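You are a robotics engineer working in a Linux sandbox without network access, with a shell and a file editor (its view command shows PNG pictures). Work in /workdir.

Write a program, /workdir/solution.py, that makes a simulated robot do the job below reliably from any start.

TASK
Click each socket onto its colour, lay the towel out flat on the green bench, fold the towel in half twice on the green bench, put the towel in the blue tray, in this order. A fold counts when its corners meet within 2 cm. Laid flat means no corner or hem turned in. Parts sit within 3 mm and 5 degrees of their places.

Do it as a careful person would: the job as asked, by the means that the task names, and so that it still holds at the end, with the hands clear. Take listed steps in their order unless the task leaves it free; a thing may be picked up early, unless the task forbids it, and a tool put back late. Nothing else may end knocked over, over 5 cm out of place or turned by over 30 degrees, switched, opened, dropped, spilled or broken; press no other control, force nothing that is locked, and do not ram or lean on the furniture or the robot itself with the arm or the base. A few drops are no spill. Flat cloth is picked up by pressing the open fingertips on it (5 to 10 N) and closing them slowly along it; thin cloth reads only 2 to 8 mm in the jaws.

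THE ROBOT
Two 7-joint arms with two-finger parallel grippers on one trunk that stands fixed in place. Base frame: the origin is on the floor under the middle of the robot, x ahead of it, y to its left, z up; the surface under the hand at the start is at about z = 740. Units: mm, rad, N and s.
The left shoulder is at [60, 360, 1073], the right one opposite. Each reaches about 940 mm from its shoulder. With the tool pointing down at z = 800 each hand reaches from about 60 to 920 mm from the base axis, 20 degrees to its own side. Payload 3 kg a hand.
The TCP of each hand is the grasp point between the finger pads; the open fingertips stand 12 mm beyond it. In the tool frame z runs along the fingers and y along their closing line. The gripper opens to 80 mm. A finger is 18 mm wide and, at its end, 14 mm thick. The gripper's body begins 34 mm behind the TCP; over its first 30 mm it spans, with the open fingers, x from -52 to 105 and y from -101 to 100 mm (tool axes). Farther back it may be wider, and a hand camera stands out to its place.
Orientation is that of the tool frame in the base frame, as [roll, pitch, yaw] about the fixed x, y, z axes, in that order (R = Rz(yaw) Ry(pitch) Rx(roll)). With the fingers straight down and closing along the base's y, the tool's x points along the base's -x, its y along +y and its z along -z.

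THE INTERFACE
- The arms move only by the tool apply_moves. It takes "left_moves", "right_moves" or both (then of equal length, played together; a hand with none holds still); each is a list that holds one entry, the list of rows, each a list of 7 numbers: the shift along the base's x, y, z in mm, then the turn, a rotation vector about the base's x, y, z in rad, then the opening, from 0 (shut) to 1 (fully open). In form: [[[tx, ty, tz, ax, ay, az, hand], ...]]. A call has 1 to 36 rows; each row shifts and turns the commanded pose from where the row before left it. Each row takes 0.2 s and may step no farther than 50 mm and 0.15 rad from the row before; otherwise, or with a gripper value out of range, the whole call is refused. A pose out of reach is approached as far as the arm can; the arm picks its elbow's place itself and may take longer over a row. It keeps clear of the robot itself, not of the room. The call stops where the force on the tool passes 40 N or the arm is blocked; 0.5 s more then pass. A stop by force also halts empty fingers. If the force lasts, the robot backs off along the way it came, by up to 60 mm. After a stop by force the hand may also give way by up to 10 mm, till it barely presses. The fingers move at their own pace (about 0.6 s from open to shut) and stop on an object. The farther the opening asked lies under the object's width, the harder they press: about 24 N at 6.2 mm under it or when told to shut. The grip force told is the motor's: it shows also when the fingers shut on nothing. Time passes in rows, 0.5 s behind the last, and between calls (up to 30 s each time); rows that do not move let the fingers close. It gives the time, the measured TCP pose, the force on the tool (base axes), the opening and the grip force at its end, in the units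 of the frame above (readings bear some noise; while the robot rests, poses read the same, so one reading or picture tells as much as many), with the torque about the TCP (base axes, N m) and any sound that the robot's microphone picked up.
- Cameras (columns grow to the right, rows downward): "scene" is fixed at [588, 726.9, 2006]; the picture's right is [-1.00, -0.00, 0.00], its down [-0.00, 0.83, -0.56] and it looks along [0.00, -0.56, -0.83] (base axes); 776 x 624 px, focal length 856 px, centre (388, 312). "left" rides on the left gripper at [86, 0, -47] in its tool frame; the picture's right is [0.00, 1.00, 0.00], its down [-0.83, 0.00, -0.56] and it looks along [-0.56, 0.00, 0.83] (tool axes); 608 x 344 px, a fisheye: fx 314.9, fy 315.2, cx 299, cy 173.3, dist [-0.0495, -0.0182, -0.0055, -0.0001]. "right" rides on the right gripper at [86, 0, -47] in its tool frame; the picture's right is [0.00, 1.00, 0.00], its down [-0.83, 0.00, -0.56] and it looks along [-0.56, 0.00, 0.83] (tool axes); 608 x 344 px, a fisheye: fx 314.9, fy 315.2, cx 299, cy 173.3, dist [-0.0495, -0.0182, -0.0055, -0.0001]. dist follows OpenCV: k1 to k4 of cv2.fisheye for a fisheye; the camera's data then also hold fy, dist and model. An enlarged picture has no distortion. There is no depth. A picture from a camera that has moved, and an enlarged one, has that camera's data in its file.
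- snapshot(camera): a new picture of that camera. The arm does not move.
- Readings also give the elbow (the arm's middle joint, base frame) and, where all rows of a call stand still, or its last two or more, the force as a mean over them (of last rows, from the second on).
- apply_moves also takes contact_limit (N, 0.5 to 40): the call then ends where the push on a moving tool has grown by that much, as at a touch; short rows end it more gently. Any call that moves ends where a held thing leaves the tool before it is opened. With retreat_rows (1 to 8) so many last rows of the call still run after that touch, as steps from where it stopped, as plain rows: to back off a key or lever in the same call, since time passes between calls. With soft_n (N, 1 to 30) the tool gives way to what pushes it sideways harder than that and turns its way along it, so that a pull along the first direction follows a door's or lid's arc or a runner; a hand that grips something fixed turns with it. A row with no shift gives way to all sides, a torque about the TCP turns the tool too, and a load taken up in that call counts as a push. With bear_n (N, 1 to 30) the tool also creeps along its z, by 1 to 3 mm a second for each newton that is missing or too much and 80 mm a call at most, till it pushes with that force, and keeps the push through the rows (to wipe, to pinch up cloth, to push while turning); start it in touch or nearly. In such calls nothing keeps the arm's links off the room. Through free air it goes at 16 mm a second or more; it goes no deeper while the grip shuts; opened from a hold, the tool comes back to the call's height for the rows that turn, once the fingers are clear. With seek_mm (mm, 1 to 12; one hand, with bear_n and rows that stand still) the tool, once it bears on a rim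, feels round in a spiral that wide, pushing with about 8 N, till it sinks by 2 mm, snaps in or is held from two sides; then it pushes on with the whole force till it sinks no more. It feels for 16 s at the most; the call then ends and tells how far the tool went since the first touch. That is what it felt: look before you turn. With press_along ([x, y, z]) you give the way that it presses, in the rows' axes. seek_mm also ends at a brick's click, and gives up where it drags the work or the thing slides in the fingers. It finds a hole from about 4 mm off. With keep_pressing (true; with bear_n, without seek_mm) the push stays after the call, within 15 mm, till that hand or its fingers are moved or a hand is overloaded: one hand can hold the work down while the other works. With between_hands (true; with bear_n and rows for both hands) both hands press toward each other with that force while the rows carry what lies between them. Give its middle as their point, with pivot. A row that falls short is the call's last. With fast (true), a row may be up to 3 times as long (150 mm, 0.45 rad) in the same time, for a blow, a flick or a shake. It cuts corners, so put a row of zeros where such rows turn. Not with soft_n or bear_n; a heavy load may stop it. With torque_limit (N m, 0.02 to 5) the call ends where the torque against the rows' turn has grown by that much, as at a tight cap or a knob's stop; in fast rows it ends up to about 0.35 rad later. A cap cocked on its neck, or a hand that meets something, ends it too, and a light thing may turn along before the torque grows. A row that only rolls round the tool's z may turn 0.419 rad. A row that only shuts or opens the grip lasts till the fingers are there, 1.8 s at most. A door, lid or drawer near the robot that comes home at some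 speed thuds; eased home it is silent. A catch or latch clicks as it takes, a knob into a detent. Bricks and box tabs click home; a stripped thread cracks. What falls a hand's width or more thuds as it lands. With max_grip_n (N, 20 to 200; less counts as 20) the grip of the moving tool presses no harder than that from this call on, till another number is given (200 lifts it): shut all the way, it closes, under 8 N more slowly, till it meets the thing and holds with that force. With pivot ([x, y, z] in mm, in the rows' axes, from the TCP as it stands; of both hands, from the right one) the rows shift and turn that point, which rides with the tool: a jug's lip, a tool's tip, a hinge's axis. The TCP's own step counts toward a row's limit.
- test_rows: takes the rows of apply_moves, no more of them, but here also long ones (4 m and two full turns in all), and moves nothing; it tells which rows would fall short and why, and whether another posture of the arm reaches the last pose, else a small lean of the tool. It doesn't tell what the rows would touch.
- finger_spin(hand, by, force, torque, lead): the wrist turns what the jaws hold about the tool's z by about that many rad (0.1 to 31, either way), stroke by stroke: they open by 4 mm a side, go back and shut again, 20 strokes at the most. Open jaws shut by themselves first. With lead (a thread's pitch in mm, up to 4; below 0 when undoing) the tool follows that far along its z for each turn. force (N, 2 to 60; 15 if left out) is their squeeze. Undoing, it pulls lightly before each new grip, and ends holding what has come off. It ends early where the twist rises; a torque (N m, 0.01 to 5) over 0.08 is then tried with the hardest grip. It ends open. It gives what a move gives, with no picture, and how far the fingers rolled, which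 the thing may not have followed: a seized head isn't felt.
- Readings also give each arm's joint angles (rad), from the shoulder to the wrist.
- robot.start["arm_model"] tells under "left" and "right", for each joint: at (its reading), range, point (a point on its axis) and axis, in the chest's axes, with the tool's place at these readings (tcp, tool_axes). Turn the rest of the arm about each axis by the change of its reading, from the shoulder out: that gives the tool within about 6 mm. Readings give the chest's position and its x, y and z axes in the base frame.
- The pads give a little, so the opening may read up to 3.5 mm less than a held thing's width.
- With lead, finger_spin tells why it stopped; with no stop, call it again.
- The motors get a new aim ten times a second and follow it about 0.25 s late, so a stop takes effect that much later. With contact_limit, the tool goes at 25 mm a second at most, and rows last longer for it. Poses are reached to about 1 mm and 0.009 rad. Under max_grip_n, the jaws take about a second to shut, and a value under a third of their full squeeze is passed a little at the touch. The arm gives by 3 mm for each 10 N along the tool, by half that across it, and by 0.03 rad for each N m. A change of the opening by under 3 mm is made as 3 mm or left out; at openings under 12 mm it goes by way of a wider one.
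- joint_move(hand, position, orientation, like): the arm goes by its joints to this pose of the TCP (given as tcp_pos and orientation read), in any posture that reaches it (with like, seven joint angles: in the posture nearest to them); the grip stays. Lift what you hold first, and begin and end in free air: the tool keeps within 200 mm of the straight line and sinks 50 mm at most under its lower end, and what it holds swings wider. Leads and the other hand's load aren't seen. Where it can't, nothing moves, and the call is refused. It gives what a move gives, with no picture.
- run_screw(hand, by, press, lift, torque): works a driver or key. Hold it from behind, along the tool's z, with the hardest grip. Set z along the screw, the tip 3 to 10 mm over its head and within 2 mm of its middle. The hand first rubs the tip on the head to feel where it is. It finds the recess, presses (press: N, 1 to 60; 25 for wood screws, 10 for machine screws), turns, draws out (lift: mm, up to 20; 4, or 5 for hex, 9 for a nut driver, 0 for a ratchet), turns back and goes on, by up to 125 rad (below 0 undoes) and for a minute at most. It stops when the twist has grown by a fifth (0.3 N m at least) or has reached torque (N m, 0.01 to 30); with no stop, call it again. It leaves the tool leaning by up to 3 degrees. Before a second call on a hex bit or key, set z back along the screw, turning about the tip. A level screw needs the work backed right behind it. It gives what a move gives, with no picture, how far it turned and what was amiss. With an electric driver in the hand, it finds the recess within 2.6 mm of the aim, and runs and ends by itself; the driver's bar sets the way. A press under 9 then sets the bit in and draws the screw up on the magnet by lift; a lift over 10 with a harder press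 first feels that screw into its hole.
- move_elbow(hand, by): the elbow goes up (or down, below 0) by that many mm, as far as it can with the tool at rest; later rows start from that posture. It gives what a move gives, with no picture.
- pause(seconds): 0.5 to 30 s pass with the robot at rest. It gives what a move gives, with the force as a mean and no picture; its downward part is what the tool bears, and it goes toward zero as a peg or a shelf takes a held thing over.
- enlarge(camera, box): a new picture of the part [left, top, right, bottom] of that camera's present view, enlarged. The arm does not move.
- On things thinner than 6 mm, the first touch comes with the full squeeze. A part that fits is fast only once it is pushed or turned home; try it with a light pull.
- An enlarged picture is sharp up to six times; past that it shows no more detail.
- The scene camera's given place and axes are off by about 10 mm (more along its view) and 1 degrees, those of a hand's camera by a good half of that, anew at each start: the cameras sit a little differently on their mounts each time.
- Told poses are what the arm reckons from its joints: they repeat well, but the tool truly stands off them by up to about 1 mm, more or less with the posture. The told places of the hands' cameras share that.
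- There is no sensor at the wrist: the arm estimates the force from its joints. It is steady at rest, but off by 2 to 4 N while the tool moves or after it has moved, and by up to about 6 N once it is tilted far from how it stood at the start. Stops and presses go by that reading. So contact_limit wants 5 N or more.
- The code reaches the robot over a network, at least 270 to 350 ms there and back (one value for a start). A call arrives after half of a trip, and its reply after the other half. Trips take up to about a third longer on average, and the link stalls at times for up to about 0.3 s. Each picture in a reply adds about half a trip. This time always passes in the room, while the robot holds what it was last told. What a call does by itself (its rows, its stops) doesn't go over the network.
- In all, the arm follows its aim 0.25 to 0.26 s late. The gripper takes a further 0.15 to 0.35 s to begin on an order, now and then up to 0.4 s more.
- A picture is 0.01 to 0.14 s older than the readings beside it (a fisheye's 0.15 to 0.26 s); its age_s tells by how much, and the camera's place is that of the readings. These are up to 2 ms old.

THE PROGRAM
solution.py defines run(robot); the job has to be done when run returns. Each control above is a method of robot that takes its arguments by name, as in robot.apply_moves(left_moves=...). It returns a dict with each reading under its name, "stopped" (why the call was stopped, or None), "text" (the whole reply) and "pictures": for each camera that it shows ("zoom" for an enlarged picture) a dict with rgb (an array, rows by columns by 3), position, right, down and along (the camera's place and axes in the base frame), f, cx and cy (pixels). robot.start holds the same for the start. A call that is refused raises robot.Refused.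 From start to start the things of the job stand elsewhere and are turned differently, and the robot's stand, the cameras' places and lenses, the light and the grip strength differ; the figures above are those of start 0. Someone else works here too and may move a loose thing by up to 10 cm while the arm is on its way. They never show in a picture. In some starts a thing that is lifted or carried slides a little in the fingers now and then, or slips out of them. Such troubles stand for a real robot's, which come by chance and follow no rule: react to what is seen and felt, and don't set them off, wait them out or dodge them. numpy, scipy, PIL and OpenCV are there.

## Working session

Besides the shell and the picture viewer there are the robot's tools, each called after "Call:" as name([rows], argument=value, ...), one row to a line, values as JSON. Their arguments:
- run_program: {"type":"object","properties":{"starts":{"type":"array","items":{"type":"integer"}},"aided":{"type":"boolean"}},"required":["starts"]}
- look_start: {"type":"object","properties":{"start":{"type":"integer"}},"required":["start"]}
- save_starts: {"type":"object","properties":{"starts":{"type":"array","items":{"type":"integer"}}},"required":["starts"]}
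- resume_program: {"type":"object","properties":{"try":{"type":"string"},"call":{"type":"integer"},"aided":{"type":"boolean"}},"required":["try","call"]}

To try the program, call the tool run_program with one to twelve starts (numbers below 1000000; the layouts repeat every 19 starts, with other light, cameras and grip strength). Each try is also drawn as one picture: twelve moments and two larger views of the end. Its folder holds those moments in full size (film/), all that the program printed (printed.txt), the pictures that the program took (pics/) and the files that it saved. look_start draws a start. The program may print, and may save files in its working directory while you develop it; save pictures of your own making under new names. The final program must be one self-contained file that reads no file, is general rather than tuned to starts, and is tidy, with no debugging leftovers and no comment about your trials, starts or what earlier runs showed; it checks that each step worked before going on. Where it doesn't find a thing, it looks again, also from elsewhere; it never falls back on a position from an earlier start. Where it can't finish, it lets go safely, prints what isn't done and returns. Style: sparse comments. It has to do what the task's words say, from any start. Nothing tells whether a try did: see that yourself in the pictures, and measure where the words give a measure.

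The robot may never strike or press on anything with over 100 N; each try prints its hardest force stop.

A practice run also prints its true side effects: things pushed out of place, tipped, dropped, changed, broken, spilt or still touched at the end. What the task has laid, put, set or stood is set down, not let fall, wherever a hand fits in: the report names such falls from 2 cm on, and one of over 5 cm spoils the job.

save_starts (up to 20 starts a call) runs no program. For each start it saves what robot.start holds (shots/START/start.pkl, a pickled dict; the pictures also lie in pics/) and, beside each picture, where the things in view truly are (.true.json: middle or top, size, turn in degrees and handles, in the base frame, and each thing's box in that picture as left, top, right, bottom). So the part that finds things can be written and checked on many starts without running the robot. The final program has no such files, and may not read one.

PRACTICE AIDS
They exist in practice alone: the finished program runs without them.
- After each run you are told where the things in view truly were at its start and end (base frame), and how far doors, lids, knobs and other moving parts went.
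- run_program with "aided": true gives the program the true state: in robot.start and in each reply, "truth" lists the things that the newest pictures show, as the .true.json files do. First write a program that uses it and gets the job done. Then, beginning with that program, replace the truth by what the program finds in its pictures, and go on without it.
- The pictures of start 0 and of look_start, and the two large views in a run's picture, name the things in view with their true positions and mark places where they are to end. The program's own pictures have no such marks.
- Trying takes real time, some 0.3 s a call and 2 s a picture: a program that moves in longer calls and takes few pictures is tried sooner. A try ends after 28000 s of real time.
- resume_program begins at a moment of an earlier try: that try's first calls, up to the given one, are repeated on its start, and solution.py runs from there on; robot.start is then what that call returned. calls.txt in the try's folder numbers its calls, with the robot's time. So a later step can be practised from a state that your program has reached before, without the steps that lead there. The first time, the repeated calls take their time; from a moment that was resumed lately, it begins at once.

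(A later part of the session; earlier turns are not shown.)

```bash
cd /workdir && cat src/70_cloth.py src/75_tray.py; cat dev/x11.py dev/xt.py; cat dev/build.sh; ls dev
```

```text
# ---------------------------------------------------------------- seeing the towel

CLOTH = BENCH + 1.5
TOWEL = 372.0


def cloth_evidence(rgb):
    """Positive on the red towel, negative on the green bench and the blue tray."""
    r, g, b = np.moveaxis(rgb, -1, 0)
    red = np.clip((r - np.maximum(g, b)) / (r + g + 12) / 0.08, -1, 1)
    return np.where(red > 0, red * ramp((g - b) / (np.abs(r - b) + 6), 0.45, 0.3), red)


def largest_part(mask):
    outlines = cv2.findContours(np.uint8(mask), cv2.RETR_EXTERNAL, cv2.CHAIN_APPROX_NONE)[0]
    return max(outlines, key=cv2.contourArea)[:, 0] if outlines else np.zeros((1, 2), np.int32)


def even_outline(points):
    """A closed outline, anticlockwise and smoothed, with a point to each mm."""
    points = gaussian_filter1d(points, 1.5, axis=0, mode="wrap")
    if cv2.contourArea(np.float32(points), True) < 0:
        points = points[::-1]
    points = np.r_[points, points[:1]]
    run = np.r_[0, np.cumsum(np.linalg.norm(np.diff(points, axis=0), axis=1))]
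    return np.column_stack([np.interp(np.arange(0, run[-1] + 1e-9), run, points[:, k]) for k in (0, 1)])


class Tip:
    """A place where the towel sticks out; crisp is the chance that it is one of the towel's own corners."""

    def __init__(self, outline, k, crisp):
        self.outline, self.xy, self.crisp = np.roll(outline, -k, 0), outline[k], crisp

    def beside(self, run):
        """The outline's point so far anticlockwise from the tip, and the way out of the towel there."""
        return self.outline[run], -across(unit(self.outline[run + 14] - self.outline[run - 14]))


class Towel:
    """The towel's footprint: what all views agree that it covers."""

    def __init__(self, views, middle, left_out=(), z=CLOTH):
        self.grid = grid = Grid(middle - 400, middle + 400, 1.0)
        self.maps = [view.flatten(grid, z) for view in views]
        self.evidence = np.array([np.where(free > 0.9, cloth_evidence(rgb), 0) for rgb, free in self.maps])
        covered = (self.evidence > 0.5).any(0) & ~(self.evidence < 0).any(0)
        for outline in left_out:
            covered &= ~grid.paint(outline)
        self.outline = even_outline(grid.place(largest_part(cv2.morphologyEx(np.uint8(covered), cv2.MORPH_OPEN, disc(1)))))
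        self.mask = grid.paint(self.outline)
        self.share = self.mask.sum() / TOWEL ** 2
        self.middle = grid.xy[self.mask].mean(0)
        if self.share > 0.05:
            self.measure_lift()
            self.fit_sides()

    def measure_lift(self):
        """How far the views differ along the outline: little at a flat hem, more at a fold."""
        along = unit(np.roll(self.outline, -4, 0) - np.roll(self.outline, 4, 0))
        beyond = self.outline[:, None] - across(along.T).T[:, None] * np.arange(0.5, 14)[:, None]
        column, row = np.moveaxis(np.clip(np.round(self.grid.pixel(beyond)).astype(int), 0, len(self.mask) - 1), -1, 0)
        self.lift = np.sort((self.evidence[:, row, column] > 0).sum(2), axis=0)[-2]

    def fit_sides(self):
        """Fits four straight sides; side k runs anticlockwise from corner k to the next."""
        middle, size, degrees = cv2.minAreaRect(np.float32(self.outline))
        rough = Rectangle(middle, np.radians(degrees), np.array(size) / 2).outline()
        ways = unit(np.roll(rough, -1, 0) - rough)
        self.nearest = np.array([(self.outline - c) @ across(w) for c, w in zip(rough, ways)]).argmin(0)
        lines = []
        for k in range(4):
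            points = self.outline[self.nearest == k]
            points = points if len(points) > 20 else np.linspace(rough[k], rough[(k + 1) % 4], 9)
            vx, vy, x, y = cv2.fitLine(np.float32(points), cv2.DIST_L1, 0, 0.01, 0.01).ravel()
            along = np.array([vx, vy]) * np.sign(ways[k] @ [vx, vy])
            lines.append((-across(along), np.array([x, y])) if along @ ways[k] > 0.9 else (-across(ways[k]), rough[k]))
        self.normals = np.array([normal for normal, _ in lines], float)
        offsets = np.array([normal @ point for normal, point in lines])
        self.corners = np.array([np.linalg.solve(self.normals[[k - 1, k]], offsets[[k - 1, k]]) for k in range(4)])
        self.lengths = np.linalg.norm(np.roll(self.corners, -1, 0) - self.corners, axis=1)
        self.gaps = np.linalg.norm(self.corners[:, None] - self.outline, axis=2).min(1)
        astray = np.abs(self.outline @ self.normals.T - offsets).min(1)
        astray *= np.linalg.norm(self.corners[:, None] - self.outline, axis=2).min(0) > 45
        self.astray = np.array([astray[self.nearest == k].max(initial=0) for k in range(4)])

    def facing(self, direction):
        """The side that looks most nearly this way."""
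        return int((self.normals @ direction).argmax())

    def on_side(self, k, shift=0.0):
        """The outline's point at the middle of a side, or so far anticlockwise from it."""
        k %= 4
        along = across(self.normals[k])
        aim = (self.corners[k] + self.corners[(k + 1) % 4]) / 2 + shift * along
        near = self.outline[np.argsort(np.linalg.norm(self.outline - aim, axis=1))[:25]]
        return aim + self.normals[k] * np.median((near - aim) @ self.normals[k])

    def is_oblong(self, k, length, breadth, slack, gap):
        """Whether it is a clean rectangle whose side k has this length."""
        return (np.abs(np.roll(self.lengths, -k) - [length, breadth] * 2).max() < slack
                and max(self.gaps.max(), self.astray.max()) < gap)

    def corner_tip(self, k):
        return Tip(self.outline, int(np.linalg.norm(self.outline - self.corners[k % 4], axis=1).argmin()), 1.0)

    def tips(self):
        def angles(reach):
            ahead, behind = (np.roll(self.outline, n, 0) - self.outline for n in (-reach, reach))
            return (np.arctan2(behind[:, 1], behind[:, 0]) - np.arctan2(ahead[:, 1], ahead[:, 0])) % (2 * np.pi)

        close, angle, wide = angles(8), angles(22), angles(45)
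        found = []
        for k in np.flatnonzero((angle == minimum_filter1d(angle, 41, mode="wrap")) & (angle < 2.6)):
            lift = max(self.lift.take(k + side * np.arange(6, 41), mode="wrap").mean() for side in (-1, 1))
            odds = 3.8 - 2.8 * max(close[k] - 1.9, 0) - 1.1 * abs(wide[k] - 1.6) - 1.6 * np.log1p(lift)
            found.append(Tip(self.outline, k, 1 / (1 + np.exp(-odds))))
        return found

    def still_at(self, view, xy):
        """Whether a new picture shows the outline round a place as it was."""
        rgb, free = view.flatten(self.grid, CLOTH)
        seen = (free > 0.9) & (np.linalg.norm(self.grid.xy - xy, axis=2) < 50)
        evidence = cloth_evidence(rgb[seen])
        return np.where(self.mask[seen], evidence < -0.3, evidence > 0.3).sum() < 0.1 * seen.sum() + 50


# ---------------------------------------------------------------- the tray

TRAY = np.array([130.0, 130.0])
RIM = BENCH + 30


class Tray:
    """The tray, which the right hand slides aside for the towel's sake and later back."""

    def __init__(self, arms):
        self.arms = arms
        self.place = None
        self.moved, self.turned = np.zeros(2), 0.0

    def overlook(self, xy, yaw=0.9, pitch=0.4, radius=520):
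        arms = self.arms
        p, axes = arms.viewpoint("right", at(xy, BENCH), yaw, pitch, 430)
        arms.move({"right": [(at(arms.tcp("right"), max(arms.tcp("right")[2], BENCH + 150)),), (p, axes, 80)]})
        return arms.look("right", at(xy, BENCH), radius)

    def find(self, xy):
        for shift in ((0, 0), (0, -200), (200, 0), (0, 300)):
            spot = np.array(xy) + shift
            for _ in range(3):
                view = self.overlook(spot)
                grid = Grid(spot - 420, spot + 420, 3.0)
                rgb, free = view.flatten(grid, RIM)
                place, score = grid.find_rectangle((likeness(rgb, 5) - bench_likeness(rgb)) * free, TRAY,
                                                   np.radians(np.arange(-45, 45, 1.0)))
                note("tray", place.middle, place.angle * 57.3, score)
                if score < 0.22:
                    break
                if norm(place.middle - spot) < 90 and score > 0.35:
                    self.place = place
                    return view
                spot = place.middle
        raise Trouble("the tray was not found")

    def slide(self, shift, turn):
        """Slides it, then looks how far it went; tries again if that is not near enough."""
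        arms = self.arms
        goal = self.moved + shift, self.turned + turn
        for _ in range(4):
            shift, turn, before = goal[0] - self.moved, goal[1] - self.turned, self.place
            if norm(shift) < 15 and abs(turn) < 0.12:
                return
            try:
                held = self.pull(shift, turn)
            except Trouble as trouble:
                note("TROUBLE", trouble)
                held = False
            arms.grip(["right"], [26])
            arms.rise("right", RIM + 100)
            self.find(before.middle + held * shift)
            arms.straighten("right")
            if held:
                self.moved = self.moved + self.place.middle - before.middle
                self.turned += turn + wrap(4 * (self.place.angle - before.angle - turn)) / 4
        raise Trouble("the tray could not be slid into place")

    def pull(self, shift, turn):
        """Takes the tray by a wall and pulls it along; tells whether the wall was in the fingers."""
        arms, place = self.arms, self.place
        paths = []
        for normal, side in product(np.r_[place.axes.T, -place.axes.T], (1, -1)):
            arm, yaw = at(normal * (TRAY[0] - 2), 0), heading(normal) + side * np.pi / 2
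            paths.append([(at(place.middle + t * shift, RIM - 6) + rot(t * t * turn * UP) @ arm, tool(yaw + t * t * turn))
                          for t in np.linspace(0, 1, 6)])
        path = min(paths, key=lambda path: max(abs(skeleton("right", *pose)[1] - 500) / 50
                                               + wrist_angle("right", pose[0], lean_and_yaw("right", *pose)[3])[1] for pose in path))
        p, axes = path[0]
        arms.go("right", (p + 120 * UP, axes, 26), (p + 30 * UP,))
        if arms.move({"right": (p,)}, step=5, contact_limit=9):
            return False
        arms.grip(["right"], [0] * 3)
        note("wall", arms.width("right"))
        if arms.width("right") < 0.8:
            return False
        arms.move({"right": [(p + UP, axes) for p, axes in path[1:]]}, step=15)
        return True
def run(robot):
    arms=Arms(robot); sj=SocketJob(arms); sj.find_rail(); sj.calibrate()
    job=TowelJob(arms,sj.rail,sj.board)
    job.make_room()
    for n in range(2):
        try:
            job.put_in_tray(job.fold_again(job.fold_once(job.lay_flat(n>0)))); break
        except Trouble as e:
            note('TROUBLE',e); print(e); job.let_go()
            if 'lie flat' in str(e) or 'not found' in str(e): break
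    job.return_tray(); arms.park(*HANDS); arms.look('scene',at(job.tray.place.middle,BENCH),250); note('END',truth(job))
def towel_truth(job):
    t=[t for t in (job.arms.robot.truth or []) if t['name']=='towel']
    return t[0] if t else None
def truth(job,towel=None):
    t=towel_truth(job)
    if not t: return ''
    C=np.array(t['own_corners']); D=np.linalg.norm(C[:,None]-C,axis=2)
    return 'open %.2f z %s d %s'%(t['lies_open'],(C[:,2]-740).astype(int).tolist(),[int(D[i,j]) for i,j in ((0,1),(1,2),(2,3),(3,0),(0,2),(1,3))])
def label(job,tip):
    t=towel_truth(job)
    if not t: return ''
    d=np.linalg.norm(np.array(t['own_corners'])[:,:2]-tip.xy,axis=1); return '%d:%d'%(d.argmin(),d.min())
STYLES=((15,15,1.571,40),(13,13,-0.785,44))
def STYLE(job,towel):
    return STYLES[int(job.variant%2)] if towel.share>0.45 else STYLES[1]
#!/bin/bash
# build.sh [experiment.py] -> development build with hooks;  build.sh final -> clean file
cd /workdir
if [ "$1" = final ]; then cat src/[0-9]*.py | grep -v '^ *note(' > solution.py; else cat src/[0-9]*.py $1 dev/hooks.py > solution.py; fi
python3 -c "import ast;ast.parse(open('solution.py').read())" && wc -l solution.py
base.py
brief.sh
build.sh
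cal.pkl
dry.py
hooks.py
last.sh
layouts.py
ld.py
lg.sh
m0.png
m1.png
m2.png
m3.png
m4.png
mix.py
mock.py
mont.py
old_80.py
pics.py
q.py
res.sh
socks.pkl
state.py
sum.sh
surveys.pkl
sv.py
t.py
tab.py
v.png
x1.py
x10.py
x11.py
x12.py
x13.py
x14.py
x15.py
x16.py
x2.py
x3.py
x4.py
x5.py
x6.py
x7.py
x8.py
x9.py
x_core.py
xc.py
xp.py
xr.py
xt.py
```

```bash
cd /workdir && cat src/60_socket_job.py
```

```text
# ---------------------------------------------------------------- clicking the sockets on

GRIP_HEIGHT = 22.0
CARRY = PAD_LEVEL + LENGTH + 40
PRESS = 27.0


class SocketJob:
    def __init__(self, arms):
        self.arms = arms
        self.hand = self.rail = self.board = None
        self.loose, self.seated, self.perched = {}, set(), set()

    def run(self):
        self.find_rail()
        self.calibrate()
        tries = np.zeros(8)
        for _ in range(12):
            try:
                self.survey()
                if len(self.seated) == 8:
                    return
                for colour in sorted(self.perched):
                    self.press_home(colour)
                while any(tries[c] < 7 for c in self.loose):
                    colour = min(self.loose, key=lambda c: (tries[c] + 2 * (not self.loose[c].stands), -self.rail.seat(c)[0]))
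                    tries[colour] += 1
                    self.handle(self.loose[colour])
            except Trouble as trouble:
                note("TROUBLE", trouble)
                self.let_go()
        self.survey()
        if len(self.seated) < 8:
            raise Trouble("sockets not clicked on: " + ", ".join(COLOURS[c] for c in range(8) if c not in self.seated))

    # -- looking

    def find_rail(self):
        arms = self.arms
        for ahead, aside in ((0, 0), (220, 0), (100, 200), (100, -150)):
            arms.move({h: [(at(arms.tcp(h), max(arms.tcp(h)[2], BENCH + 150)),),
                           (at((430 + ahead, (280 + aside) * SIDE[h]), BENCH + 360), tool(0, 0.35), 80)] for h in HANDS})
            views = [arms.look(h, at(arms.tcp(h) + [90, 0, 0], BENCH), 300) for h in HANDS]
            self.rail, pads = spot_rail(views, Grid([200, -750], [1100, 750], 3.0), np.radians(np.arange(0, 360, 2.0)))
            note("spotted", self.rail.p, pads)
            if pads > 3.8:
                self.hand = self.hand or ("left" if self.rail.p[1] > -100 else "right")
                self.find_board(views)
                return
        raise Trouble("the socket rail was not found")

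    def find_board(self, views):
        grid = Grid(self.rail.p - 420, self.rail.p + 420, 3.0)
        evidence = seen = 0
        for view in views:
            rgb, free = view.flatten(grid, BOARD)
            hue, sat, val = hue_sat_val(rgb)
            wood = ramp(np.abs(hue - 38), 16, 10) * ramp(sat, 0.28, 0.36)
            evidence += (np.maximum(ramp(sat, 0.24, 0.17), wood) * ramp(val, 0.2, 0.3) - bench_likeness(rgb)) * free
            seen += free
        evidence = evidence / np.maximum(seen, 1) * ~grid.paint(self.rail.outline(3))
        self.board, score = grid.find_rectangle(evidence, np.array([170.0, 90.0]), np.radians(np.arange(-45, 46, 1.5)))
        note("board", self.board.middle, self.board.angle * 57.3, score)

    def views_of(self, hand, point, stances, breadth=0.6, offsets=((0, 0, 0),)):
        """Pictures of a place from several (yaw, pitch, distance) stances."""
        views = []
        for yaw, pitch, distance in stances:
            p, axes = self.arms.viewpoint(hand, point, yaw * SIDE[hand], pitch, distance)
            here = self.arms.tcp(hand)
            self.arms.move({hand: [(at(here, max(here[2], CARRY)),), (at(p, max(p[2], CARRY)), axes), (p,)]})
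            views += [self.arms.look(hand, point + offset, breadth * distance) for offset in offsets]
        return views

    def calibrate(self):
        """Works out how the hand cameras truly sit, from pictures of the rail."""
        views = []
        for hand in sorted(HANDS, key=lambda h: h == self.hand):
            self.arms.park(*(h for h in HANDS if h != hand))
            stances = ((0, 0.1, 330), (0, 0, 160), (-0.9, -0.2, 240), (-1.7, 0.3, 180), (-1.4, 0.1, 350))
            if hand == self.hand:
                stances = ((0, 0, 360), (0.7, 0.5, 260), (0.8, 0, 135), (0, 0, 135), (-0.8, 0, 135), (-1.6, 0, 135),
                           (-2.3, 0, 135), (-1.57, 0.55, 260), (-1.2, 0, 360))
            views += self.views_of(hand, self.rail.p, stances)
        self.rail, agree = fit_rail(views, self.rail, [30, 30, 10, 0.3, 0.3, 0.3], (4, 4, 2, 1, 1), self.arms.mounts)
        note("rail", self.rail.p, self.rail.up * 57.3, agree)
        if self.rail.up[2] > 0.9997 and abs(self.rail.p[2] - PAD_LEVEL) < 5:
            self.rail.p[2] = PAD_LEVEL
            self.rail, agree = fit_rail(views, self.rail, [30, 30, 0.02, 0.3, 0.3, 0.3], (2, 1, 1), self.arms.mounts)
        note("rail", self.rail.p, self.rail.up * 57.3, agree, *[self.arms.mounts[h] * [1, 1, 1, 57, 57, 57] for h in HANDS])

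    def on_stud(self, colour, height=0.0):
        return Socket(colour, self.rail.seat(colour) + height * self.rail.up, self.rail.up)

    def track_rail(self, views, afresh=False, held=None):
        """Fits the rail to pictures, leaving out what the sockets hide; tells whether it is plainly there.

        Afresh, it may lie anywhere near and at another tilt; otherwise it has only slid a little.
        """
        rail = self.rail
        if afresh:
            grid = Grid(rail.p - 320, rail.p + 320, 2.0)
            seen, _ = spot_rail(views, grid, heading(rail.axes[:, 0]) + np.radians(np.arange(-60, 61)))
            rails = [rail, match_rail(views, rail, 6, False), match_rail(views, seen, 15, True)]
            rail = rails[(rail_match(views, rails) + [0.06, 0.04, 0]).argmax()]
        saved = [view.free.copy() for view in views]
        for view in views:
            for socket in [Socket(c, rail.seat(c), rail.up) for c in self.seated | self.perched] + ([held] if held else []):
                view.hide(socket.hull(1.5))
        if afresh:
            rail, agree = fit_rail(views, rail, [9, 9, 3, 0.2, 0.2, 0.1], (3, 3, 2, 1))
            if rail.up[2] > 0.9997 and abs(rail.p[2] - PAD_LEVEL) < 3:
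                level = Rail(at(rail.p, PAD_LEVEL), rot([0, 0, heading(rail.axes[:, 0])]))
                rail, agree = fit_rail(views, level, [9, 9, 0.02, 1e-4, 1e-4, 0.1], (2, 1))
        else:
            rail, agree = fit_rail(views, match_rail(views, rail, 8, False), [5, 5, 0.02, 1e-4, 1e-4, 0.01], (3, 1.5, 1))
        match = rail_match(views, [rail])[0]
        for view, free in zip(views, saved):
            view.free = free
        note("track", rail.p - self.rail.p, rail.up * 57.3, agree, match)
        if agree > 14 * len(views) and match > 0.55:
            self.rail = rail
            return True
        return False

    def survey(self):
        """Finds the rail, the board and every socket afresh."""
        for turn in (0, 0.3, -0.3):
            middle = at((2 * self.board.middle + self.rail.p[:2]) / 3 + [0, 30 * SIDE[self.hand]], BOARD)
            stances = [(yaw + turn, 0.05, 350) for yaw in (0, -0.8, -1.57)]
            views = self.views_of(self.hand, middle, stances, 0.47, ((-105, 0, 0), (105, 0, 0)))
            if self.track_rail(views, afresh=True):
                break
            self.find_rail()
            self.arms.park(*(h for h in HANDS if h != self.hand))
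        else:
            raise Trouble("the socket rail was lost")
        self.find_board(views)
        self.loose, self.seated, self.perched = {}, set(), set()
        for colour in range(8):
            self.judge(views, colour)
        self.find_loose(views, Grid(middle - 330, middle + 330, 1.5))
        for offset in ((0, 250), (250, 100), (0, -300), (250, -200), (250, 350), (-150, 0)):
            if len(self.loose) + len(self.seated | self.perched) < 8:
                centre = middle + [offset[0], offset[1] * SIDE[self.hand], 0]
                views = self.views_of(self.hand, centre, ((0, 0, 350), (-0.9, 0, 350)), 0.47, ((-105, 0, 0), (105, 0, 0)))
                self.find_loose(views, Grid(centre - 280, centre + 280, 1.5))

    def judge(self, views, colour):
        """Notes whether a socket is clicked on its stud, only perched on it, or not there."""
        middles = np.array([self.on_stud(colour, h).middle for h in np.arange(-4, 13, 0.5)])
        socket = best_socket(views, colour, middles, self.rail.up[None], 0.5)
        height = (socket.foot - self.rail.seat(colour)) @ self.rail.up
        note("judge", COLOURS[colour], height, socket.score)
        self.seated.discard(colour)
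        self.perched.discard(colour)
        if socket.score > LIKELY:
            (self.seated if height < 2.2 else self.perched).add(colour)

    def find_loose(self, views, grid):
        for view in views:
            view.hide(self.rail.hull())
            for colour in self.seated | self.perched:
                view.hide(self.on_stud(colour).hull(1))
            view.fields.clear()
        allowed = ~grid.paint(self.rail.outline(3))
        for colour in range(8):
            if colour not in self.seated | self.perched | set(self.loose):
                socket = find_socket(views, grid, colour, allowed)
                note("found", COLOURS[colour], socket.foot, socket.axis, socket.score)
                if socket.score > LIKELY + 0.08 * (not socket.stands):
                    self.loose[colour] = socket
            if colour in self.loose:
                allowed &= np.linalg.norm(grid.xy - self.loose[colour].middle[:2], axis=2) > 20

    # -- planning

    def obstacles(self, without):
        board = Grid(self.board.middle - 200, self.board.middle + 200, 5.0).points(BOARD).reshape(-1, 3)
        rail = self.rail.place([[x, y, 0 if y else STUD_HEIGHT] for x in np.linspace(-1, 1, 67) * RAIL[0]
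                                for y in (-RAIL[1], -12, 0, 12, RAIL[1])])
        sockets = [s for s in self.loose.values() if s.colour != without] + [self.on_stud(c) for c in self.seated | self.perched]
        rims = [np.linspace(s.hull()[::2], s.hull()[1::2], 5).reshape(-1, 3) for s in sockets]
        return np.concatenate([board[self.board.outside(board) < 0] - 2.5 * UP, rail] + rims)

    def grasps(self, socket, others):
        """Poses in which to take a socket, the most direct first: (position, axes, way that the socket is to point)."""
        options = []
        if abs(socket.axis[2]) > 0.7:
            for yaw in np.arange(-np.pi, np.pi, 0.15):
                for pitch in (0, 0.3, -0.3, 0.55, -0.55) if socket.stands else (-0.6,):
                    for higher in (0, 4):
                        p = socket.middle + (GRIP_HEIGHT - LENGTH / 2 + higher) * UP
                        cost = 0.6 * abs(wrap(yaw + 0.3 * SIDE[self.hand])) + 0.3 * higher + 8 * abs(pitch) + 2 * (pitch != 0)
                        options.append((cost, p, tool(yaw, pitch), UP if socket.stands else at(-way(yaw), 0)))
        else:
            for turn, pitch, along in ((np.pi, -0.6, 20), (0, 0.87, 27), (np.pi, -0.45, 22), (0, 0.75, 27)):
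                for higher in (0, 2):
                    p = socket.foot + along * socket.axis + (max(17.0 - socket.radius, 0) + higher) * UP
                    options.append((len(options), p, tool(heading(socket.axis) + turn, pitch), UP))
        rated = []
        for cost, p, axes, goal in options:
            room = clearance(p, axes, 2 * socket.radius + 10, others[np.linalg.norm(others - p, axis=1) < 150])
            if room > 0 and wrist_angle(self.hand, p, lean_and_yaw(self.hand, p, axes)[3])[1] < 2.95:
                rated.append((cost + 2 * max(5 - room, 0), p, axes, goal))
        return [option[1:] for option in sorted(rated, key=lambda option: option[0])]

    def choose_grasp(self, socket):
        tested = []
        for p, axes, goal in self.grasps(socket, self.obstacles(socket.colour)):
            if any(norm(rotvec(axes @ other.T)) < 0.25 for other in tested):
                continue
            tested.append(axes)
            if self.arms.reaches(self.hand, *self.approach(p, axes), (p,), (p - at(12 * way(bearing(self.hand, p)), 0),)):
                return p, axes, goal
            if len(tested) > 40:
                break
        raise Trouble(f"no way to take the {COLOURS[socket.colour]} socket")

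    def approach(self, p, axes, opening=None):
        hover = p - 45 * axes[:, 2]
        high = max(hover[2], CARRY + 10)
        here = self.arms.tcp(self.hand)
        return (at(here, max(here[2], high)),), (at(hover, high), axes, opening), (hover,)

    # -- handling

    def handle(self, socket):
        arms, hand = self.arms, self.hand
        p, axes, goal = self.choose_grasp(socket)
        note("##", COLOURS[socket.colour], p, lean_and_yaw(hand, p, axes))
        opening = 2 * socket.radius + 10
        arms.go(hand, *self.approach(p, axes, opening + 20))
        view = arms.look(hand, socket.middle, 45)
        seen = refine_socket([view], socket, 5)
        note("close", seen.middle - socket.middle, seen.axis, seen.score)
        if seen.score < LIKELY:
            raise Trouble("the socket is not where it was")
        axes = rot(turn_between(socket.axis, seen.axis)) @ axes
        p = p + seen.middle - socket.middle
        arms.go(hand, (p - 28 * axes[:, 2], axes, opening + 4), step=20)
        if arms.move({hand: [(p - 20 * axes[:, 2], None, opening), (p,)]}, step=5, contact_limit=9):
            raise Trouble("the fingers met something")
        arms.grip([hand], [0] * 3)
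        if abs(arms.width(hand) - 2 * socket.radius + 0.5) > 3:
            raise Trouble("the socket is not in the fingers")
        del self.loose[socket.colour]
        p, axes = arms.pose(hand)
        held = Socket(socket.colour, (seen.foot - p) @ axes * [1, 0, 1], seen.axis @ axes)
        arms.go(hand, (p + 12 * UP,), (at(p, CARRY + 10),), step=30)
        if held.axis[2] < -0.97:
            self.click_on(held)
        else:
            self.set_down(held, goal)

    def in_hand(self, held):
        """Looks how the held socket (given in the tool's frame) now sits in the fingers."""
        p, axes = self.arms.pose(self.hand)
        view = self.arms.look(self.hand, p + axes @ held.middle, 32)
        best = Socket(held.colour, p + axes @ held.foot, axes @ held.axis)
        for slide, turn, sharpness in ((1.5, 0.1, 0.7), (0.5, 0.035, 0.3)):
            steps = np.array([best.axis * along + np.cross(best.axis, axes[:, 1]) * aside
                              for along in range(-6, 7) for aside in (-1, 0, 1)]) * slide
            turns = np.array([rot(axes[:, 1] * k * turn) @ best.axis for k in range(-4, 5)])
            best = best_socket([view], held.colour, best.middle + steps, turns, sharpness)
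        seen = Socket(held.colour, (best.foot - p) @ axes, best.axis @ axes, best.score)
        note("in hand", held.foot, seen.foot, seen.axis, seen.score)
        shifted = norm(seen.foot - held.foot) > 2.5 or norm(seen.axis - held.axis) > 0.09
        return seen if shifted and seen.score > LIKELY else held

    def pose_for(self, held, foot, axis, yaw):
        """The tool pose that puts the held socket's foot at a place, with its axis along the given one."""
        axes = rot(turn_between(UP, axis)) @ tool(yaw) @ rot(turn_between(held.axis, -UP))
        return foot - axes @ held.foot, axes

    def click_on(self, held):
        arms, hand, colour = self.arms, self.hand, held.colour

        def above(height):
            return self.pose_for(held, self.on_stud(colour, height).foot, self.rail.up, self.rail_yaw())

        def offset():
            return (arms.tcp(hand) - above(0)[0]) @ self.rail.axes

        def find_stud():
            p, axes = arms.pose(hand)
            view = arms.look(hand, self.rail.seat(colour) - 15 * at(way(self.rail_yaw()), 0), 75)
            return self.track_rail([view], held=Socket(colour, p + axes @ held.foot, axes @ held.axis))

        for attempt in range(5):
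            if norm(offset()[:2]) > 10:
                arms.go(hand, (at(above(50)[0], max(above(50)[0][2], CARRY + 10)), above(0)[1]), above(26))
            else:
                arms.go(hand, above(32), above(26), step=15)
            held = self.in_hand(held)
            if held.axis[2] > -0.96 or held.foot[2] < 16:
                break
            if not find_stud():
                self.refind_rail()
                continue
            for height in (6, 4.5, 3, 2):
                arms.move({hand: above(STUD_HEIGHT + height)}, step=10)
                if norm(offset()[:2]) < 0.45:
                    break
            arms.move({hand: above(-1)}, step=2, contact_limit=7)
            snapped = self.snapped()
            note("touch at", offset())
            for seek in ({}, {"seek_mm": 4.0}, {})[attempt > 0:]:
                if not snapped:
                    arms.grip([hand], [0] * (2 if seek else 4), bear_n=PRESS if seek or offset()[2] < 8.7 else 14,
                              press_along=[float(x) for x in -self.rail.up], **seek)
                    snapped = self.snapped()
                    note("pressed to", offset(), seek, snapped)
            if offset()[2] < -2:
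                arms.move({hand: (arms.tcp(hand) - offset()[2] * self.rail.up,)}, step=3)
            if not snapped:
                find_stud()
                held = self.in_hand(held)
                note("pressed at", offset())
            if snapped or norm(offset()[:2]) < 2.5 and offset()[2] < 6.5:
                self.release(held, arms.tcp(hand) + 45 * self.rail.up)
                self.check_seat(colour)
                if colour in self.perched:
                    self.press_home(colour)
                if colour not in self.seated:
                    raise Trouble("the socket is not on its stud")
                return
        arms.rise(hand, CARRY + 10)
        self.set_down(held, UP)

    def rail_yaw(self):
        return wrap(2 * heading(self.rail.axes[:, 0])) / 2

    def snapped(self):
        return any(sound in str(self.arms.now.get("heard")) for sound in ("snap", "click"))

    def refind_rail(self):
        views = self.views_of(self.hand, self.rail.p, ((-1.57, 0.2, 340), (-0.7, 0, 340), (0, 0, 340)), 0.7)
        if self.track_rail(views, afresh=True):
            self.find_board(views)

    def release(self, held, clear):
        opening = 2 * held.radius + 12
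        self.arms.grip([self.hand], [opening])
        self.arms.move({self.hand: (clear, None, opening)}, step=15)

    def check_seat(self, colour):
        self.arms.grip([self.hand], [60])
        view = self.arms.look(self.hand, self.on_stud(colour).middle, 70)
        self.seated.add(colour)
        self.track_rail([view])
        self.judge([view], colour)

    def press_home(self, colour):
        """Pushes a perched socket down with the shut fingertips."""
        arms, hand, up = self.arms, self.hand, self.rail.up
        axes = rot(turn_between(UP, up)) @ tool(self.rail_yaw())
        top = self.rail.seat(colour) + (LENGTH + 12.5) * up
        arms.go(hand, *self.approach(top + 15 * up, axes, 4), (top + 15 * up,))
        arms.move({hand: (top - 2 * up,)}, step=2, contact_limit=6)
        arms.grip([hand], [4] * 8, bear_n=30)
        arms.go(hand, (top + 12 * up,), (top + 25 * up,), step=4)
        self.check_seat(colour)

    def free_places(self, held, goal):
        """Poses in which the held socket can be set down with room round it, the handiest first."""
        others = self.obstacles(held.colour)
        tall = others[others[:, 2] > BOARD]
        best = self.rail.p[:2] + [0, 110 * SIDE[self.hand]]
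        spots = Grid(self.board.middle - 200, self.board.middle + 200, 20.0).xy.reshape(-1, 2)
        spots = spots[(self.board.outside(spots) < -28) & (np.linalg.norm(spots - [60, 360 * SIDE[self.hand]], axis=1) > 340)]
        room = np.array([np.linalg.norm(tall[:, :2] - xy, axis=1).min() for xy in spots])
        spots = spots[np.argsort(np.linalg.norm(spots - best, axis=1) + 10 * np.maximum(55 - room, 0))]
        for yaw in np.array([-0.8, -1.57, 0, -2.3, 0.8, 1.57] if held.axis[0] < 0 else [0, -1.57, 1.57, -0.8, 0.8]) * SIDE[self.hand]:
            axis = UP if goal[2] > 0.5 else at(-way(yaw), 0)
            places = (Socket(held.colour, at(xy, BOARD + held.radius * (goal[2] < 0.5)), axis) for xy in spots)
            clear = (place for place in places if np.linalg.norm(tall - place.middle, axis=1).min() > held.radius + 16
                     and clearance(*self.pose_for(held, place.foot, axis, yaw), 2 * held.radius + 14, tall) > 6)
            yield from ((place, yaw) for place in islice(clear, 0, 12, 4))

    def set_down(self, held, goal):
        arms, hand = self.arms, self.hand
        for place, yaw in self.free_places(held, goal):
            p, axes = self.pose_for(held, place.foot, place.axis, yaw)
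            if arms.reaches(hand, (at(p, CARRY + 25), axes), (p,), (p - 45 * axes[:, 2],)):
                break
        else:
            raise Trouble("no room to set a socket down")
        arms.go(hand, (at(arms.tcp(hand), CARRY + 25),), (at(p, CARRY + 25), axes))
        held = self.in_hand(held)
        p, axes = self.pose_for(held, place.foot, place.axis, yaw)
        arms.go(hand, (p + 25 * UP, axes), (p + 12 * UP,), step=20)
        arms.move({hand: (p - 14 * UP,)}, step=2, contact_limit=5)
        note("set down", arms.tcp(hand) - p)
        self.release(held, arms.tcp(hand) - 40 * axes[:, 2] + 10 * UP)
        arms.grip([hand], [60])
        socket = socket_near([arms.look(hand, place.middle, 55)], held.colour, place.middle)
        note("stands", socket.foot, socket.axis, socket.score)
        if socket.score < LIKELY:
            raise Trouble("the socket did not stay where it was set")
        self.loose[held.colour] = socket

    def let_go(self):
        """Gets the hand empty and clear after a mishap."""
        arms, hand = self.arms, self.hand
        p, axes = arms.pose(hand)
        if arms.opening[hand] < 1 and arms.width(hand) > 8:
            arms.move({hand: (at(p, max(p[2] - 20, BENCH + 60)),)}, step=10, contact_limit=6)
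            arms.move({hand: (at(p, BENCH + 12),)}, step=3, contact_limit=6)
        arms.grip([hand], [min(max(arms.opening[hand], arms.width(hand) + 10), 80)])
        arms.move({hand: (arms.tcp(hand) - 35 * axes[:, 2],)}, step=15)
        arms.rise(hand, CARRY + 30)
        arms.grip([hand], [80])
```

```bash
cd /workdir && cat src/30_rail.py src/40_sockets.py; cat dev/hooks.py; cat dev/brief.sh dev/res.sh dev/xr.py
```

```text
# ---------------------------------------------------------------- the rail

BOARD = BENCH + 12
PAD_LEVEL = BOARD + 14
STUDS = np.array([-143.0, -107, -70, -32, 8, 50, 94, 141])
STUD_HEIGHT = 9.3
PAD = np.array([13.4, 20.0])
RAIL = np.array([165.0, 25.0])


class Rail:
    """The middle of the pads' plane, and axes with x from pink to white."""

    def __init__(self, p, axes):
        self.p, self.axes = p, axes
        self.up = axes[:, 2]

    def moved(self, change):
        return Rail(self.p + change[:3], rot(change[3:6]) @ self.axes)

    def place(self, local):
        return self.p + np.asarray(local) @ self.axes.T

    def seat(self, colour):
        return self.place([STUDS[colour], 0, 0])

    def outline(self, margin=0.0):
        return self.place(np.c_[SQUARE * (RAIL + margin), np.zeros(4)])[:, :2]

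    def hull(self):
        return self.place(box_corners([*-RAIL, -13], [*RAIL, 1]))


def spot_rail(views, grid, headings):
    """The level rail that best matches the row of colours, and how many pads match."""
    maps, seen = 0, 0
    for view in views:
        rgb, free = view.flatten(grid, PAD_LEVEL)
        pads = [likeness(rgb, c) * free for c in range(8)]
        pads[7] *= ramp(rgb.min(2), 120, 170)
        maps, seen = maps + np.array(pads), seen + free
    maps = [blur(m / np.maximum(seen, 1), 7 / grid.cell) for m in maps]
    best = (-1, None, 0)
    for angle in headings:
        score = sum(cv2.warpAffine(m, np.c_[np.eye(2), -s * way(angle)[::-1] / grid.cell], grid.shape[::-1])
                    for m, s in zip(maps, STUDS))
        if score.max() > best[0]:
            best = (score.max(), grid.xy[np.unravel_index(score.argmax(), grid.shape)], angle)
    return Rail(at(best[1], PAD_LEVEL), rot([0, 0, best[2]])), best[0]


def rail_match(views, rails):
    """How well rails match the pictures, from 0 to 1: coloured pads on a black ground."""
    pads = [[s + x, y, 0] for s in STUDS for x, y in SQUARE * (PAD - 2.5)]
    ground = [[s + x, y, 0] for s in STUDS for x, y in np.r_[SQUARE * (PAD + [2.5, -4]), SQUARE * (PAD + [-4, 2.5])]]
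    points = np.array([rail.p for rail in rails])[:, None] + np.array(pads + ground) @ np.array([rail.axes.T for rail in rails])
    total = weight = 0
    for view in views:
        uv = view.project(points)
        rgb, free = view.sample(uv), view.sample(uv, view.free)
        like = np.concatenate([likeness(rgb[:, 4 * c:4 * c + 4], c) * ramp(rgb[:, 4 * c:4 * c + 4].max(2), 30, 130 if c == 7 else 45)
                               for c in range(8)] + [ramp(rgb[:, 32:].max(2), 75, 45)], 1)
        total, weight = total + like * free, weight + free
    return np.sqrt(total[:, :32].sum(1) / (weight[:, :32].sum(1) + 1) * total[:, 32:].sum(1) / (weight[:, 32:].sum(1) + 1))


def match_rail(views, rail, reach, may_tilt):
    """The best match among rails shifted by up to reach; if they may tilt, they also turn, roll and sink."""
    def best(changes):
        rails = [rail.moved(np.array(change, float)) for change in changes]
        return rails[(rail_match(views, rails) - 0.001 * np.linalg.norm(np.array(changes)[:, :3], axis=1)).argmax()]

    for _ in range(3 if may_tilt else 1):
        rail = best([[*shift, 0, 0, turn] for shift in lattice(reach, reach / 5)
                     for turn in (np.arange(-3, 4) * reach / 800 if may_tilt else [0])])
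        if may_tilt:
            level = turn_between(rail.up, UP)
            tilts = [np.zeros(3)] + [level + roll * rail.axes[:, 0] for roll in (0, 0.17, -0.17, 0.3, -0.3)]
            rail = best([[*(shift + z * UP), *tilt] for shift in lattice(2, 2) for z in (0, -3, 3, -7, -12, 12) for tilt in tilts])
        reach = max(reach / 2, 5)
    return rail


def pad_edges():
    """Points on the pads' edges, each with its outward normal."""
    sides = [(n * PAD + t * across(n) * PAD, n) for n in np.array([[1, 0], [0, 1], [-1, 0], [0, -1]])
             for t in np.linspace(-0.85, 0.85, 10)]
    return (np.array([[s + p[0], p[1], 0] for s in STUDS for p, _ in sides]),
            np.array([[n[0], n[1], 0.0] for _ in STUDS for _, n in sides]))


def match_pad_edges(view, rail, reach):
    """Model points with the pixels and normals of the pad edges found within reach (mm) of them."""
    local, outward = pad_edges()
    points, outward = rail.place(local), outward @ rail.axes.T
    step = min(0.25, reach / 6)
    steps = np.arange(-reach - 3 * step, reach + 3.1 * step, step)
    along = np.cross(rail.up, outward)
    uv = view.project(points[:, None, None] + steps[:, None, None] * outward[:, None, None]
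                      + np.array([-0.8, 0, 0.8])[:, None] * along[:, None, None])
    rgb = view.sample(uv).mean(2)
    vivid = 2 * rgb.max(2) - rgb.min(2)
    fall = blur(vivid[:, :-4] - vivid[:, 4:], 0.01) / step
    top = fall.max(1, keepdims=True)
    near = np.abs(np.arange(fall.shape[1]) - fall.argmax(1)[:, None]) <= 3
    weight = np.maximum(fall - 0.5 * top, 0) * near + 1e-9
    offset = (weight * steps[2:-2]).sum(1) / weight.sum(1)
    good = (top[:, 0] > 50) & (np.abs(offset) < reach) & (view.sample(uv, view.free).min((1, 2)) > 0.99)
    found = points + offset[:, None] * outward
    pixel = view.project(found)
    tangent = unit(view.project(found + along) - pixel)
    return local[good], pixel[good], np.stack([-tangent[:, 1], tangent[:, 0]], 1)[good]


def match_pad_middles(view, rail):
    grid = Grid(rail.p - 200, rail.p + 200, 2.0)
    seen, _ = spot_rail([view], grid, heading(rail.axes[:, 0]) + np.radians(np.arange(-4, 5)))
    local = np.array([[s, 0, 0] for s in STUDS if view.sees(seen.place([s, 0, 0])) > 0.9] * 2).reshape(-1, 3)
    return local, view.project(seen.place(local)), np.repeat(np.eye(2), len(local) // 2, 0)


def solve_rail(views, matches, rail, slack, prior, mounts=None):
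    """Moves the rail, and the cameras' mounts if given, till the matched points fit; also gives the misfits in mm."""
    cameras = sorted({view.camera for view in views}) if mounts else []

    def misfits(x):
        moved = rail.moved(x)
        for view in views if mounts else ():
            view.set_mount(x[6 + 6 * cameras.index(view.camera):][:6])
        parts = [((view.project(moved.place(local)) - uv) * normal).sum(1) / view.scale(rail.p)
                 for view, (local, uv, normal) in zip(views, matches)]
        drift = np.r_[moved.p - prior[0].p, rotvec(moved.axes @ prior[0].axes.T)] / prior[1]
        loose = x[6:] / np.tile([6, 6, 6, 0.012, 0.012, 0.012], len(cameras))
        return np.concatenate(parts), np.r_[drift, loose]

    def cost(x):
        data, rest = misfits(x)
        return np.r_[np.sign(data) * np.sqrt(np.log1p((data / slack) ** 2)), rest]

    x = np.concatenate([np.zeros(6)] + [mounts[c] for c in cameras])
    x = least_squares(cost, x, x_scale=np.tile([1, 1, 1, 0.005, 0.005, 0.005], len(x) // 6), max_nfev=15).x
    for k, camera in enumerate(cameras):
        mounts[camera] = x[6 + 6 * k:][:6]
    return rail.moved(x), misfits(x)[0]


def fit_rail(views, rail, spread, reaches, mounts=None):
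    """The rail fitted to its pads' edges, and the number of edge points that agree with it."""
    prior = (rail, np.array(spread))
    if mounts:
        rail, _ = solve_rail(views, [match_pad_middles(v, rail) for v in views], rail, 2.0, prior, mounts)
    for reach in reaches:
        matches = [match_pad_edges(view, rail, reach) for view in views]
        rail, misfit = solve_rail(views, matches, rail, max(reach / 3, 0.4), prior, mounts)
    return rail, int((np.abs(misfit) < 0.5).sum())


# ---------------------------------------------------------------- the sockets

LENGTH, BAND = 32.0, 20.0
LIKELY, CERTAIN = 0.22, 0.45
RADII = np.array([[7.9, 6.5, 4.4], [7.9, 7.4, 5.1], [8.7, 8.7, 6.2], [9.2, 9.1, 6.8],
                  [10.3, 10.3, 7.4], [11.4, 11.5, 8.7], [12.7, 12.8, 9.7], [14.8, 14.4, 11.2]])


class Socket:
    """A socket by the middle of its coloured end (foot) and the way from there to its chrome end."""

    def __init__(self, colour, foot, axis, score=0.0):
        self.colour, self.foot, self.axis, self.score = colour, foot, axis, score
        self.radius = RADII[colour, 0]
        self.middle = foot + axis * LENGTH / 2
        self.stands = axis[2] > 0.7

    def hull(self, margin=0.0):
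        frame = frame_along(self.axis)
        rim = [frame[:, :2] @ way(a) * (self.radius + margin) for a in np.arange(12) * np.pi / 6]
        return np.array([self.foot + r + self.axis * h for r in rim for h in (-margin, LENGTH + margin)])


def socket_model(colour, from_top):
    """Edge points, their tangents and points of the colour; x is toward the viewer, z along the socket."""
    band, top, bore = RADII[colour]
    front, whole = np.linspace(-1.3, 1.3, 9), np.arange(16) * np.pi / 8
    arcs = [(band, 0, front), (top, BAND, front), (top, LENGTH, whole), (bore, LENGTH, whole)]
    if not from_top:
        arcs = [(top, LENGTH - 0.5, front), (band, BAND, front), (band, 0, whole), (4.2, 0, whole)]
    arcs.append((band, 9.5, front[2:7]))
    points = [[*r * way(a), h] for r, h, angles in arcs for a in angles]
    tangents = [[*across(way(a)), 0] for _, _, angles in arcs for a in angles]
    for h in np.linspace(2, LENGTH - 2, 8):
        points += [[0.7, side * (band if h < BAND else top), h] for side in (-1, 1)]
        tangents += [[0, 0, 1]] * 2
    paint = [[*band * way(a), h] for a in (-0.9, -0.3, 0.3, 0.9) for h in (3, 7, 11, 15)]
    chrome = [[*top * way(a), h] for a in (-0.7, 0, 0.7) for h in (25, 29)]
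    return np.array(points), np.array(tangents, float), np.array(paint + chrome)


def socket_scores(views, colour, feet, axes, sharpness):
    """How well sockets at these poses match the pictures' edges and colours, from 0 to about 1."""
    models = [np.array(part) for part in zip(socket_model(colour, False), socket_model(colour, True))]
    edges = edge_weight = tint = tint_weight = 0
    for view in views:
        if not view.sees(feet[::7] + axes[::7] * LENGTH / 2).any():
            continue
        to_camera = view.p - feet - axes * LENGTH / 2
        height = (to_camera * axes).sum(1)
        toward = unit(to_camera - height[:, None] * axes)
        frames = np.stack([toward, np.cross(axes, toward), axes], 1)
        points, tangents, faces = (m[(height > 0).astype(int)] @ frames for m in models)
        scale = view.scale(feet[0])
        uv = view.project(points + feet[:, None])
        du, dv = np.moveaxis(view.project(points + feet[:, None] + 0.1 * tangents) - uv, -1, 0) / (0.1 * scale)
        length = np.hypot(du, dv) + 1e-6
        field = view.sample(uv, view.edge_field(sharpness * scale))
        edges += ((field[..., 0] * (dv * dv - du * du) - field[..., 1] * 2 * du * dv) / length).sum(1)
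        edge_weight += (view.sample(uv, view.free) * length).sum(1)
        uv = view.project(faces + feet[:, None])
        side_on = (unit(to_camera) * toward).sum(1, keepdims=True)
        weight = view.sample(uv, view.free) * ramp(side_on, 0.1, 0.4)
        rgb = view.sample(uv)
        like, contrast = likeness(rgb, colour) * weight, 0.5
        if COLOURS[colour] == "white":
            shade = rgb.sum(2) / (np.median(rgb[:, :16].sum(2), axis=1, keepdims=True) + 1)
            like, contrast = like * ramp(np.abs(shade - 1), 0.4, 0.2), 0.5 * (axes[:, 2] < 0.5)
        tint += like[:, :16].mean(1) - contrast * like[:, 16:].mean(1)
        tint_weight += weight[:, :16].mean(1)
    if np.isscalar(edges):
        return np.zeros(len(feet))
    return edges / (edge_weight + 10) * (0.3 + 0.7 * ramp((tint + 0.05) / (tint_weight + 0.1), 0, 0.8))


def best_socket(views, colour, middles, axes, sharpness):
    """The best of all pairs of these middles and axes."""
    middles, axes = np.repeat(middles, len(axes), 0), np.tile(axes, (len(middles), 1))
    feet = middles - axes * LENGTH / 2
    scores = socket_scores(views, colour, feet, axes, sharpness)
    k = scores.argmax()
    return Socket(colour, feet[k], axes[k], scores[k])


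def refine_socket(views, socket, reach=3.0):
    for span, step, turn in ((reach, 1.0, 0.1), (1.0, 0.25, 0.03)):
        axes = [socket.axis] if socket.stands else [rot(UP * a * turn) @ socket.axis for a in range(-3, 4)]
        socket = best_socket(views, socket.colour, socket.middle + lattice(span, step), np.array(axes), 0.2 + 0.4 * step)
    return socket


def socket_near(views, colour, xy):
    """The best socket round a place: standing or lying, on the bench or on the board."""
    level = np.array([at(way(a), 0) for a in np.arange(24) * np.pi / 12])
    found = []
    for height, axes, step in ((LENGTH / 2, UP[None], 2.0), (RADII[colour, 0], level, 3.0)):
        for ground in (BOARD, BENCH):
            rough = best_socket(views, colour, at(xy, ground + height) + lattice(15, step), axes, 0.5 * step)
            found.append(refine_socket(views, rough) if rough.score > 0.08 else rough)
        if max(s.score for s in found) > CERTAIN:
            break
    return max(found, key=lambda s: s.score)


def socket_hints(views, grid, colour):
    """Maps that peak where a socket of this colour may be."""
    tint = rings = seen = 0
    radius = RADII[colour, 1:, None] / grid.cell
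    angles = np.arange(24) * np.pi / 12
    for view in views:
        rgb, free = view.flatten(grid, BOARD + 6)
        like = likeness(rgb, colour) * free
        if COLOURS[colour] == "white":
            like *= rgb.min(2) / 255
        elif COLOURS[colour] != "green":
            large = cv2.morphologyEx(np.uint8(blur(like, 2) > 0.3), cv2.MORPH_OPEN, disc(26 / grid.cell))
            like *= 1 - cv2.dilate(large, disc(45 / grid.cell))
        tint += cv2.morphologyEx(blur(like, 5 / grid.cell), cv2.MORPH_TOPHAT, np.ones((int(50 / grid.cell),) * 2))
        seen += free
        if COLOURS[colour] == "white":
            rgb, free = view.flatten(grid, BOARD + LENGTH)
            field = blur(edge_ways(rgb), 0.8) * free[..., None]
            for r in radius:
                for a in angles:
                    rings += cv2.warpAffine(field @ way(2 * a), np.c_[np.eye(2), r * way(a)], grid.shape[::-1])
    seen = blur(seen, 3) + 0.5
    return [tint / seen] + ([] if np.isscalar(rings) else [rings / seen])


def find_socket(views, grid, colour, allowed):
    spots = [xy for hint in socket_hints(views, grid, colour) for xy in grid.peaks(hint * allowed, 4, 22)]
    best = Socket(colour, np.zeros(3), UP)
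    for xy in spots:
        if best.score < CERTAIN:
            best = max(best, socket_near(views, colour, xy), key=lambda s: s.score)
    return best




# ======== development hooks
import pickle as _pk, time as _time, traceback as _tb
_LOG = open('log.txt', 'w'); _N = [0, 0]; _T0 = _time.time()
def _fmt(x):
    if isinstance(x, np.ndarray): return str(np.round(x.astype(float), 2 if np.abs(x).max(initial=0) < 4 else 1).tolist()).replace(' ', '')
    if isinstance(x, (float, np.floating)): return '%.2f' % x
    if isinstance(x, (list, tuple)): return '(' + ' '.join(_fmt(y) for y in x) + ')'
    return str(x)
def note(*a): print(*[_fmt(x) for x in a], file=_LOG, flush=True)
class _Spy:
    def __init__(s, r): s._r = r; s.start = r.start; s.Refused = r.Refused; s.truth = r.start.get('truth'); s.pic = None
    def __getattr__(s, name):
        def call(**kw):
            out = getattr(s._r, name)(**kw); _N[0] += 1
            if out.get('truth'): s.truth = out['truth']
            if name == 'enlarge': s.pic = out['pictures']['zoom']
            elif name == 'test_rows': note('  #%d test' % _N[0], out['text'][:260].replace('\n', ' '))
            else:
                hs = [h for h in HANDS if h + '_moves' in kw or kw.get('hand') == h] or HANDS
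                note('  #%d t=%.0f' % (_N[0], out['clock']), name if name != 'apply_moves' else len(kw[hs[0] + '_moves'][0]), {k: v for k, v in kw.items() if 'moves' not in k} or '',
                     *[(h[0], np.array(out[h + '_tcp_pos']), np.round(out[h + '_wrist_force']).astype(int).tolist(), out[h + '_gripper_width'], round(out[h + '_grip_force'])) for h in hs],
                     (out['stopped'] or '')[:150], out.get('heard', '') or '',
                     *['| ' + l[:220] for l in out['text'].split('\n') if l.strip() and not l.startswith(('clock', 'left_', 'right_', 'chest', 'left joints', 'right joints', 'stopped', 'heard', 'truth'))][:3])
            return out
        return call
_look = Arms.look
def _look2(self, camera, point, radius):
    import sys
    v = _look(self, camera, point, radius); _N[1] += 1; v.name = 'v%03d_%s' % (_N[1], sys._getframe(1).f_code.co_name.strip('<>'))
    pic = dict(self.robot.pic); pic['rgb'] = cv2.imencode('.png', pic['rgb'])[1]
    _pk.dump(dict(pic=pic, camera=camera, mount=self.mounts[camera].copy(), free=np.packbits(v.free > 0.5), truth=self.robot.truth,
                  now={k: x for k, x in self.now.items() if k not in ('pictures', 'arm_model')}), open(v.name + '.pkl', 'wb'))
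    note('  #%d %s %s' % (_N[0], v.name, camera))
    return v
Arms.look = _look2
_run = run
def run(robot):
    try: _run(_Spy(robot))
    except Exception: note(_tb.format_exc()); print(_tb.format_exc()[-400:])
    note('real time', _time.time() - _T0)
#!/bin/bash
cd /workdir; for d in runs/$1; do [ -f $d/log.txt ] || continue; echo "== $d"; grep -E '^(##|pinched|STATE|TROUBLE|taut|MOVED|hangs|spine|IN TRAY|Trace|[A-Z][A-Z]+ )|blocked' $d/log.txt | sed -E 's/\.[0-9]([],])/\1/g; s/, /,/g' | cut -c1-${2:-150}; done
#!/bin/bash
# res.sh run call exp.py
cd /workdir; (cat dev/xt.py; python3 dev/state.py $1 $2; cat dev/$3) > dev/t.py; dev/build.sh dev/t.py

def restore(robot):
    robot.start=dict(robot.start); robot.start['pictures']={c:robot._r.snapshot(camera=c)['pictures'][c] for c in ('scene',)+HANDS}
    arms=Arms(robot); arms.mounts.update({k:np.array(v) for k,v in {'left': [2.2753643512863544, -1.2236511617995092, 10.428070402703188, -0.00487781097603321, 0.0036954056517656524, -0.0047065923296730205], 'right': [4.698110982216893, 3.135378991999775, 2.549633099614824, 0.001030160397117052, -0.0037846304088482345, 0.00583676633112041]}.items()})
    job=TowelJob(arms,Rail(np.array([567.0, 266.0]+[766.]),rot([0,0,np.radians(-88.0+90)])),Rectangle([565.0, 324.0],np.radians(-88.0+90),(170,90)))
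    job.near_edge,job.right_edge,job.left_limit=[355.0, -659.0, 226.58]; job.set_middle()
    job.tray=Rectangle([568.0,-441.0],np.radians(-14.00),TRAY); job.tray_home=Rectangle([568.0,-329.4],np.radians(-14.00),TRAY)
    return arms,job
```

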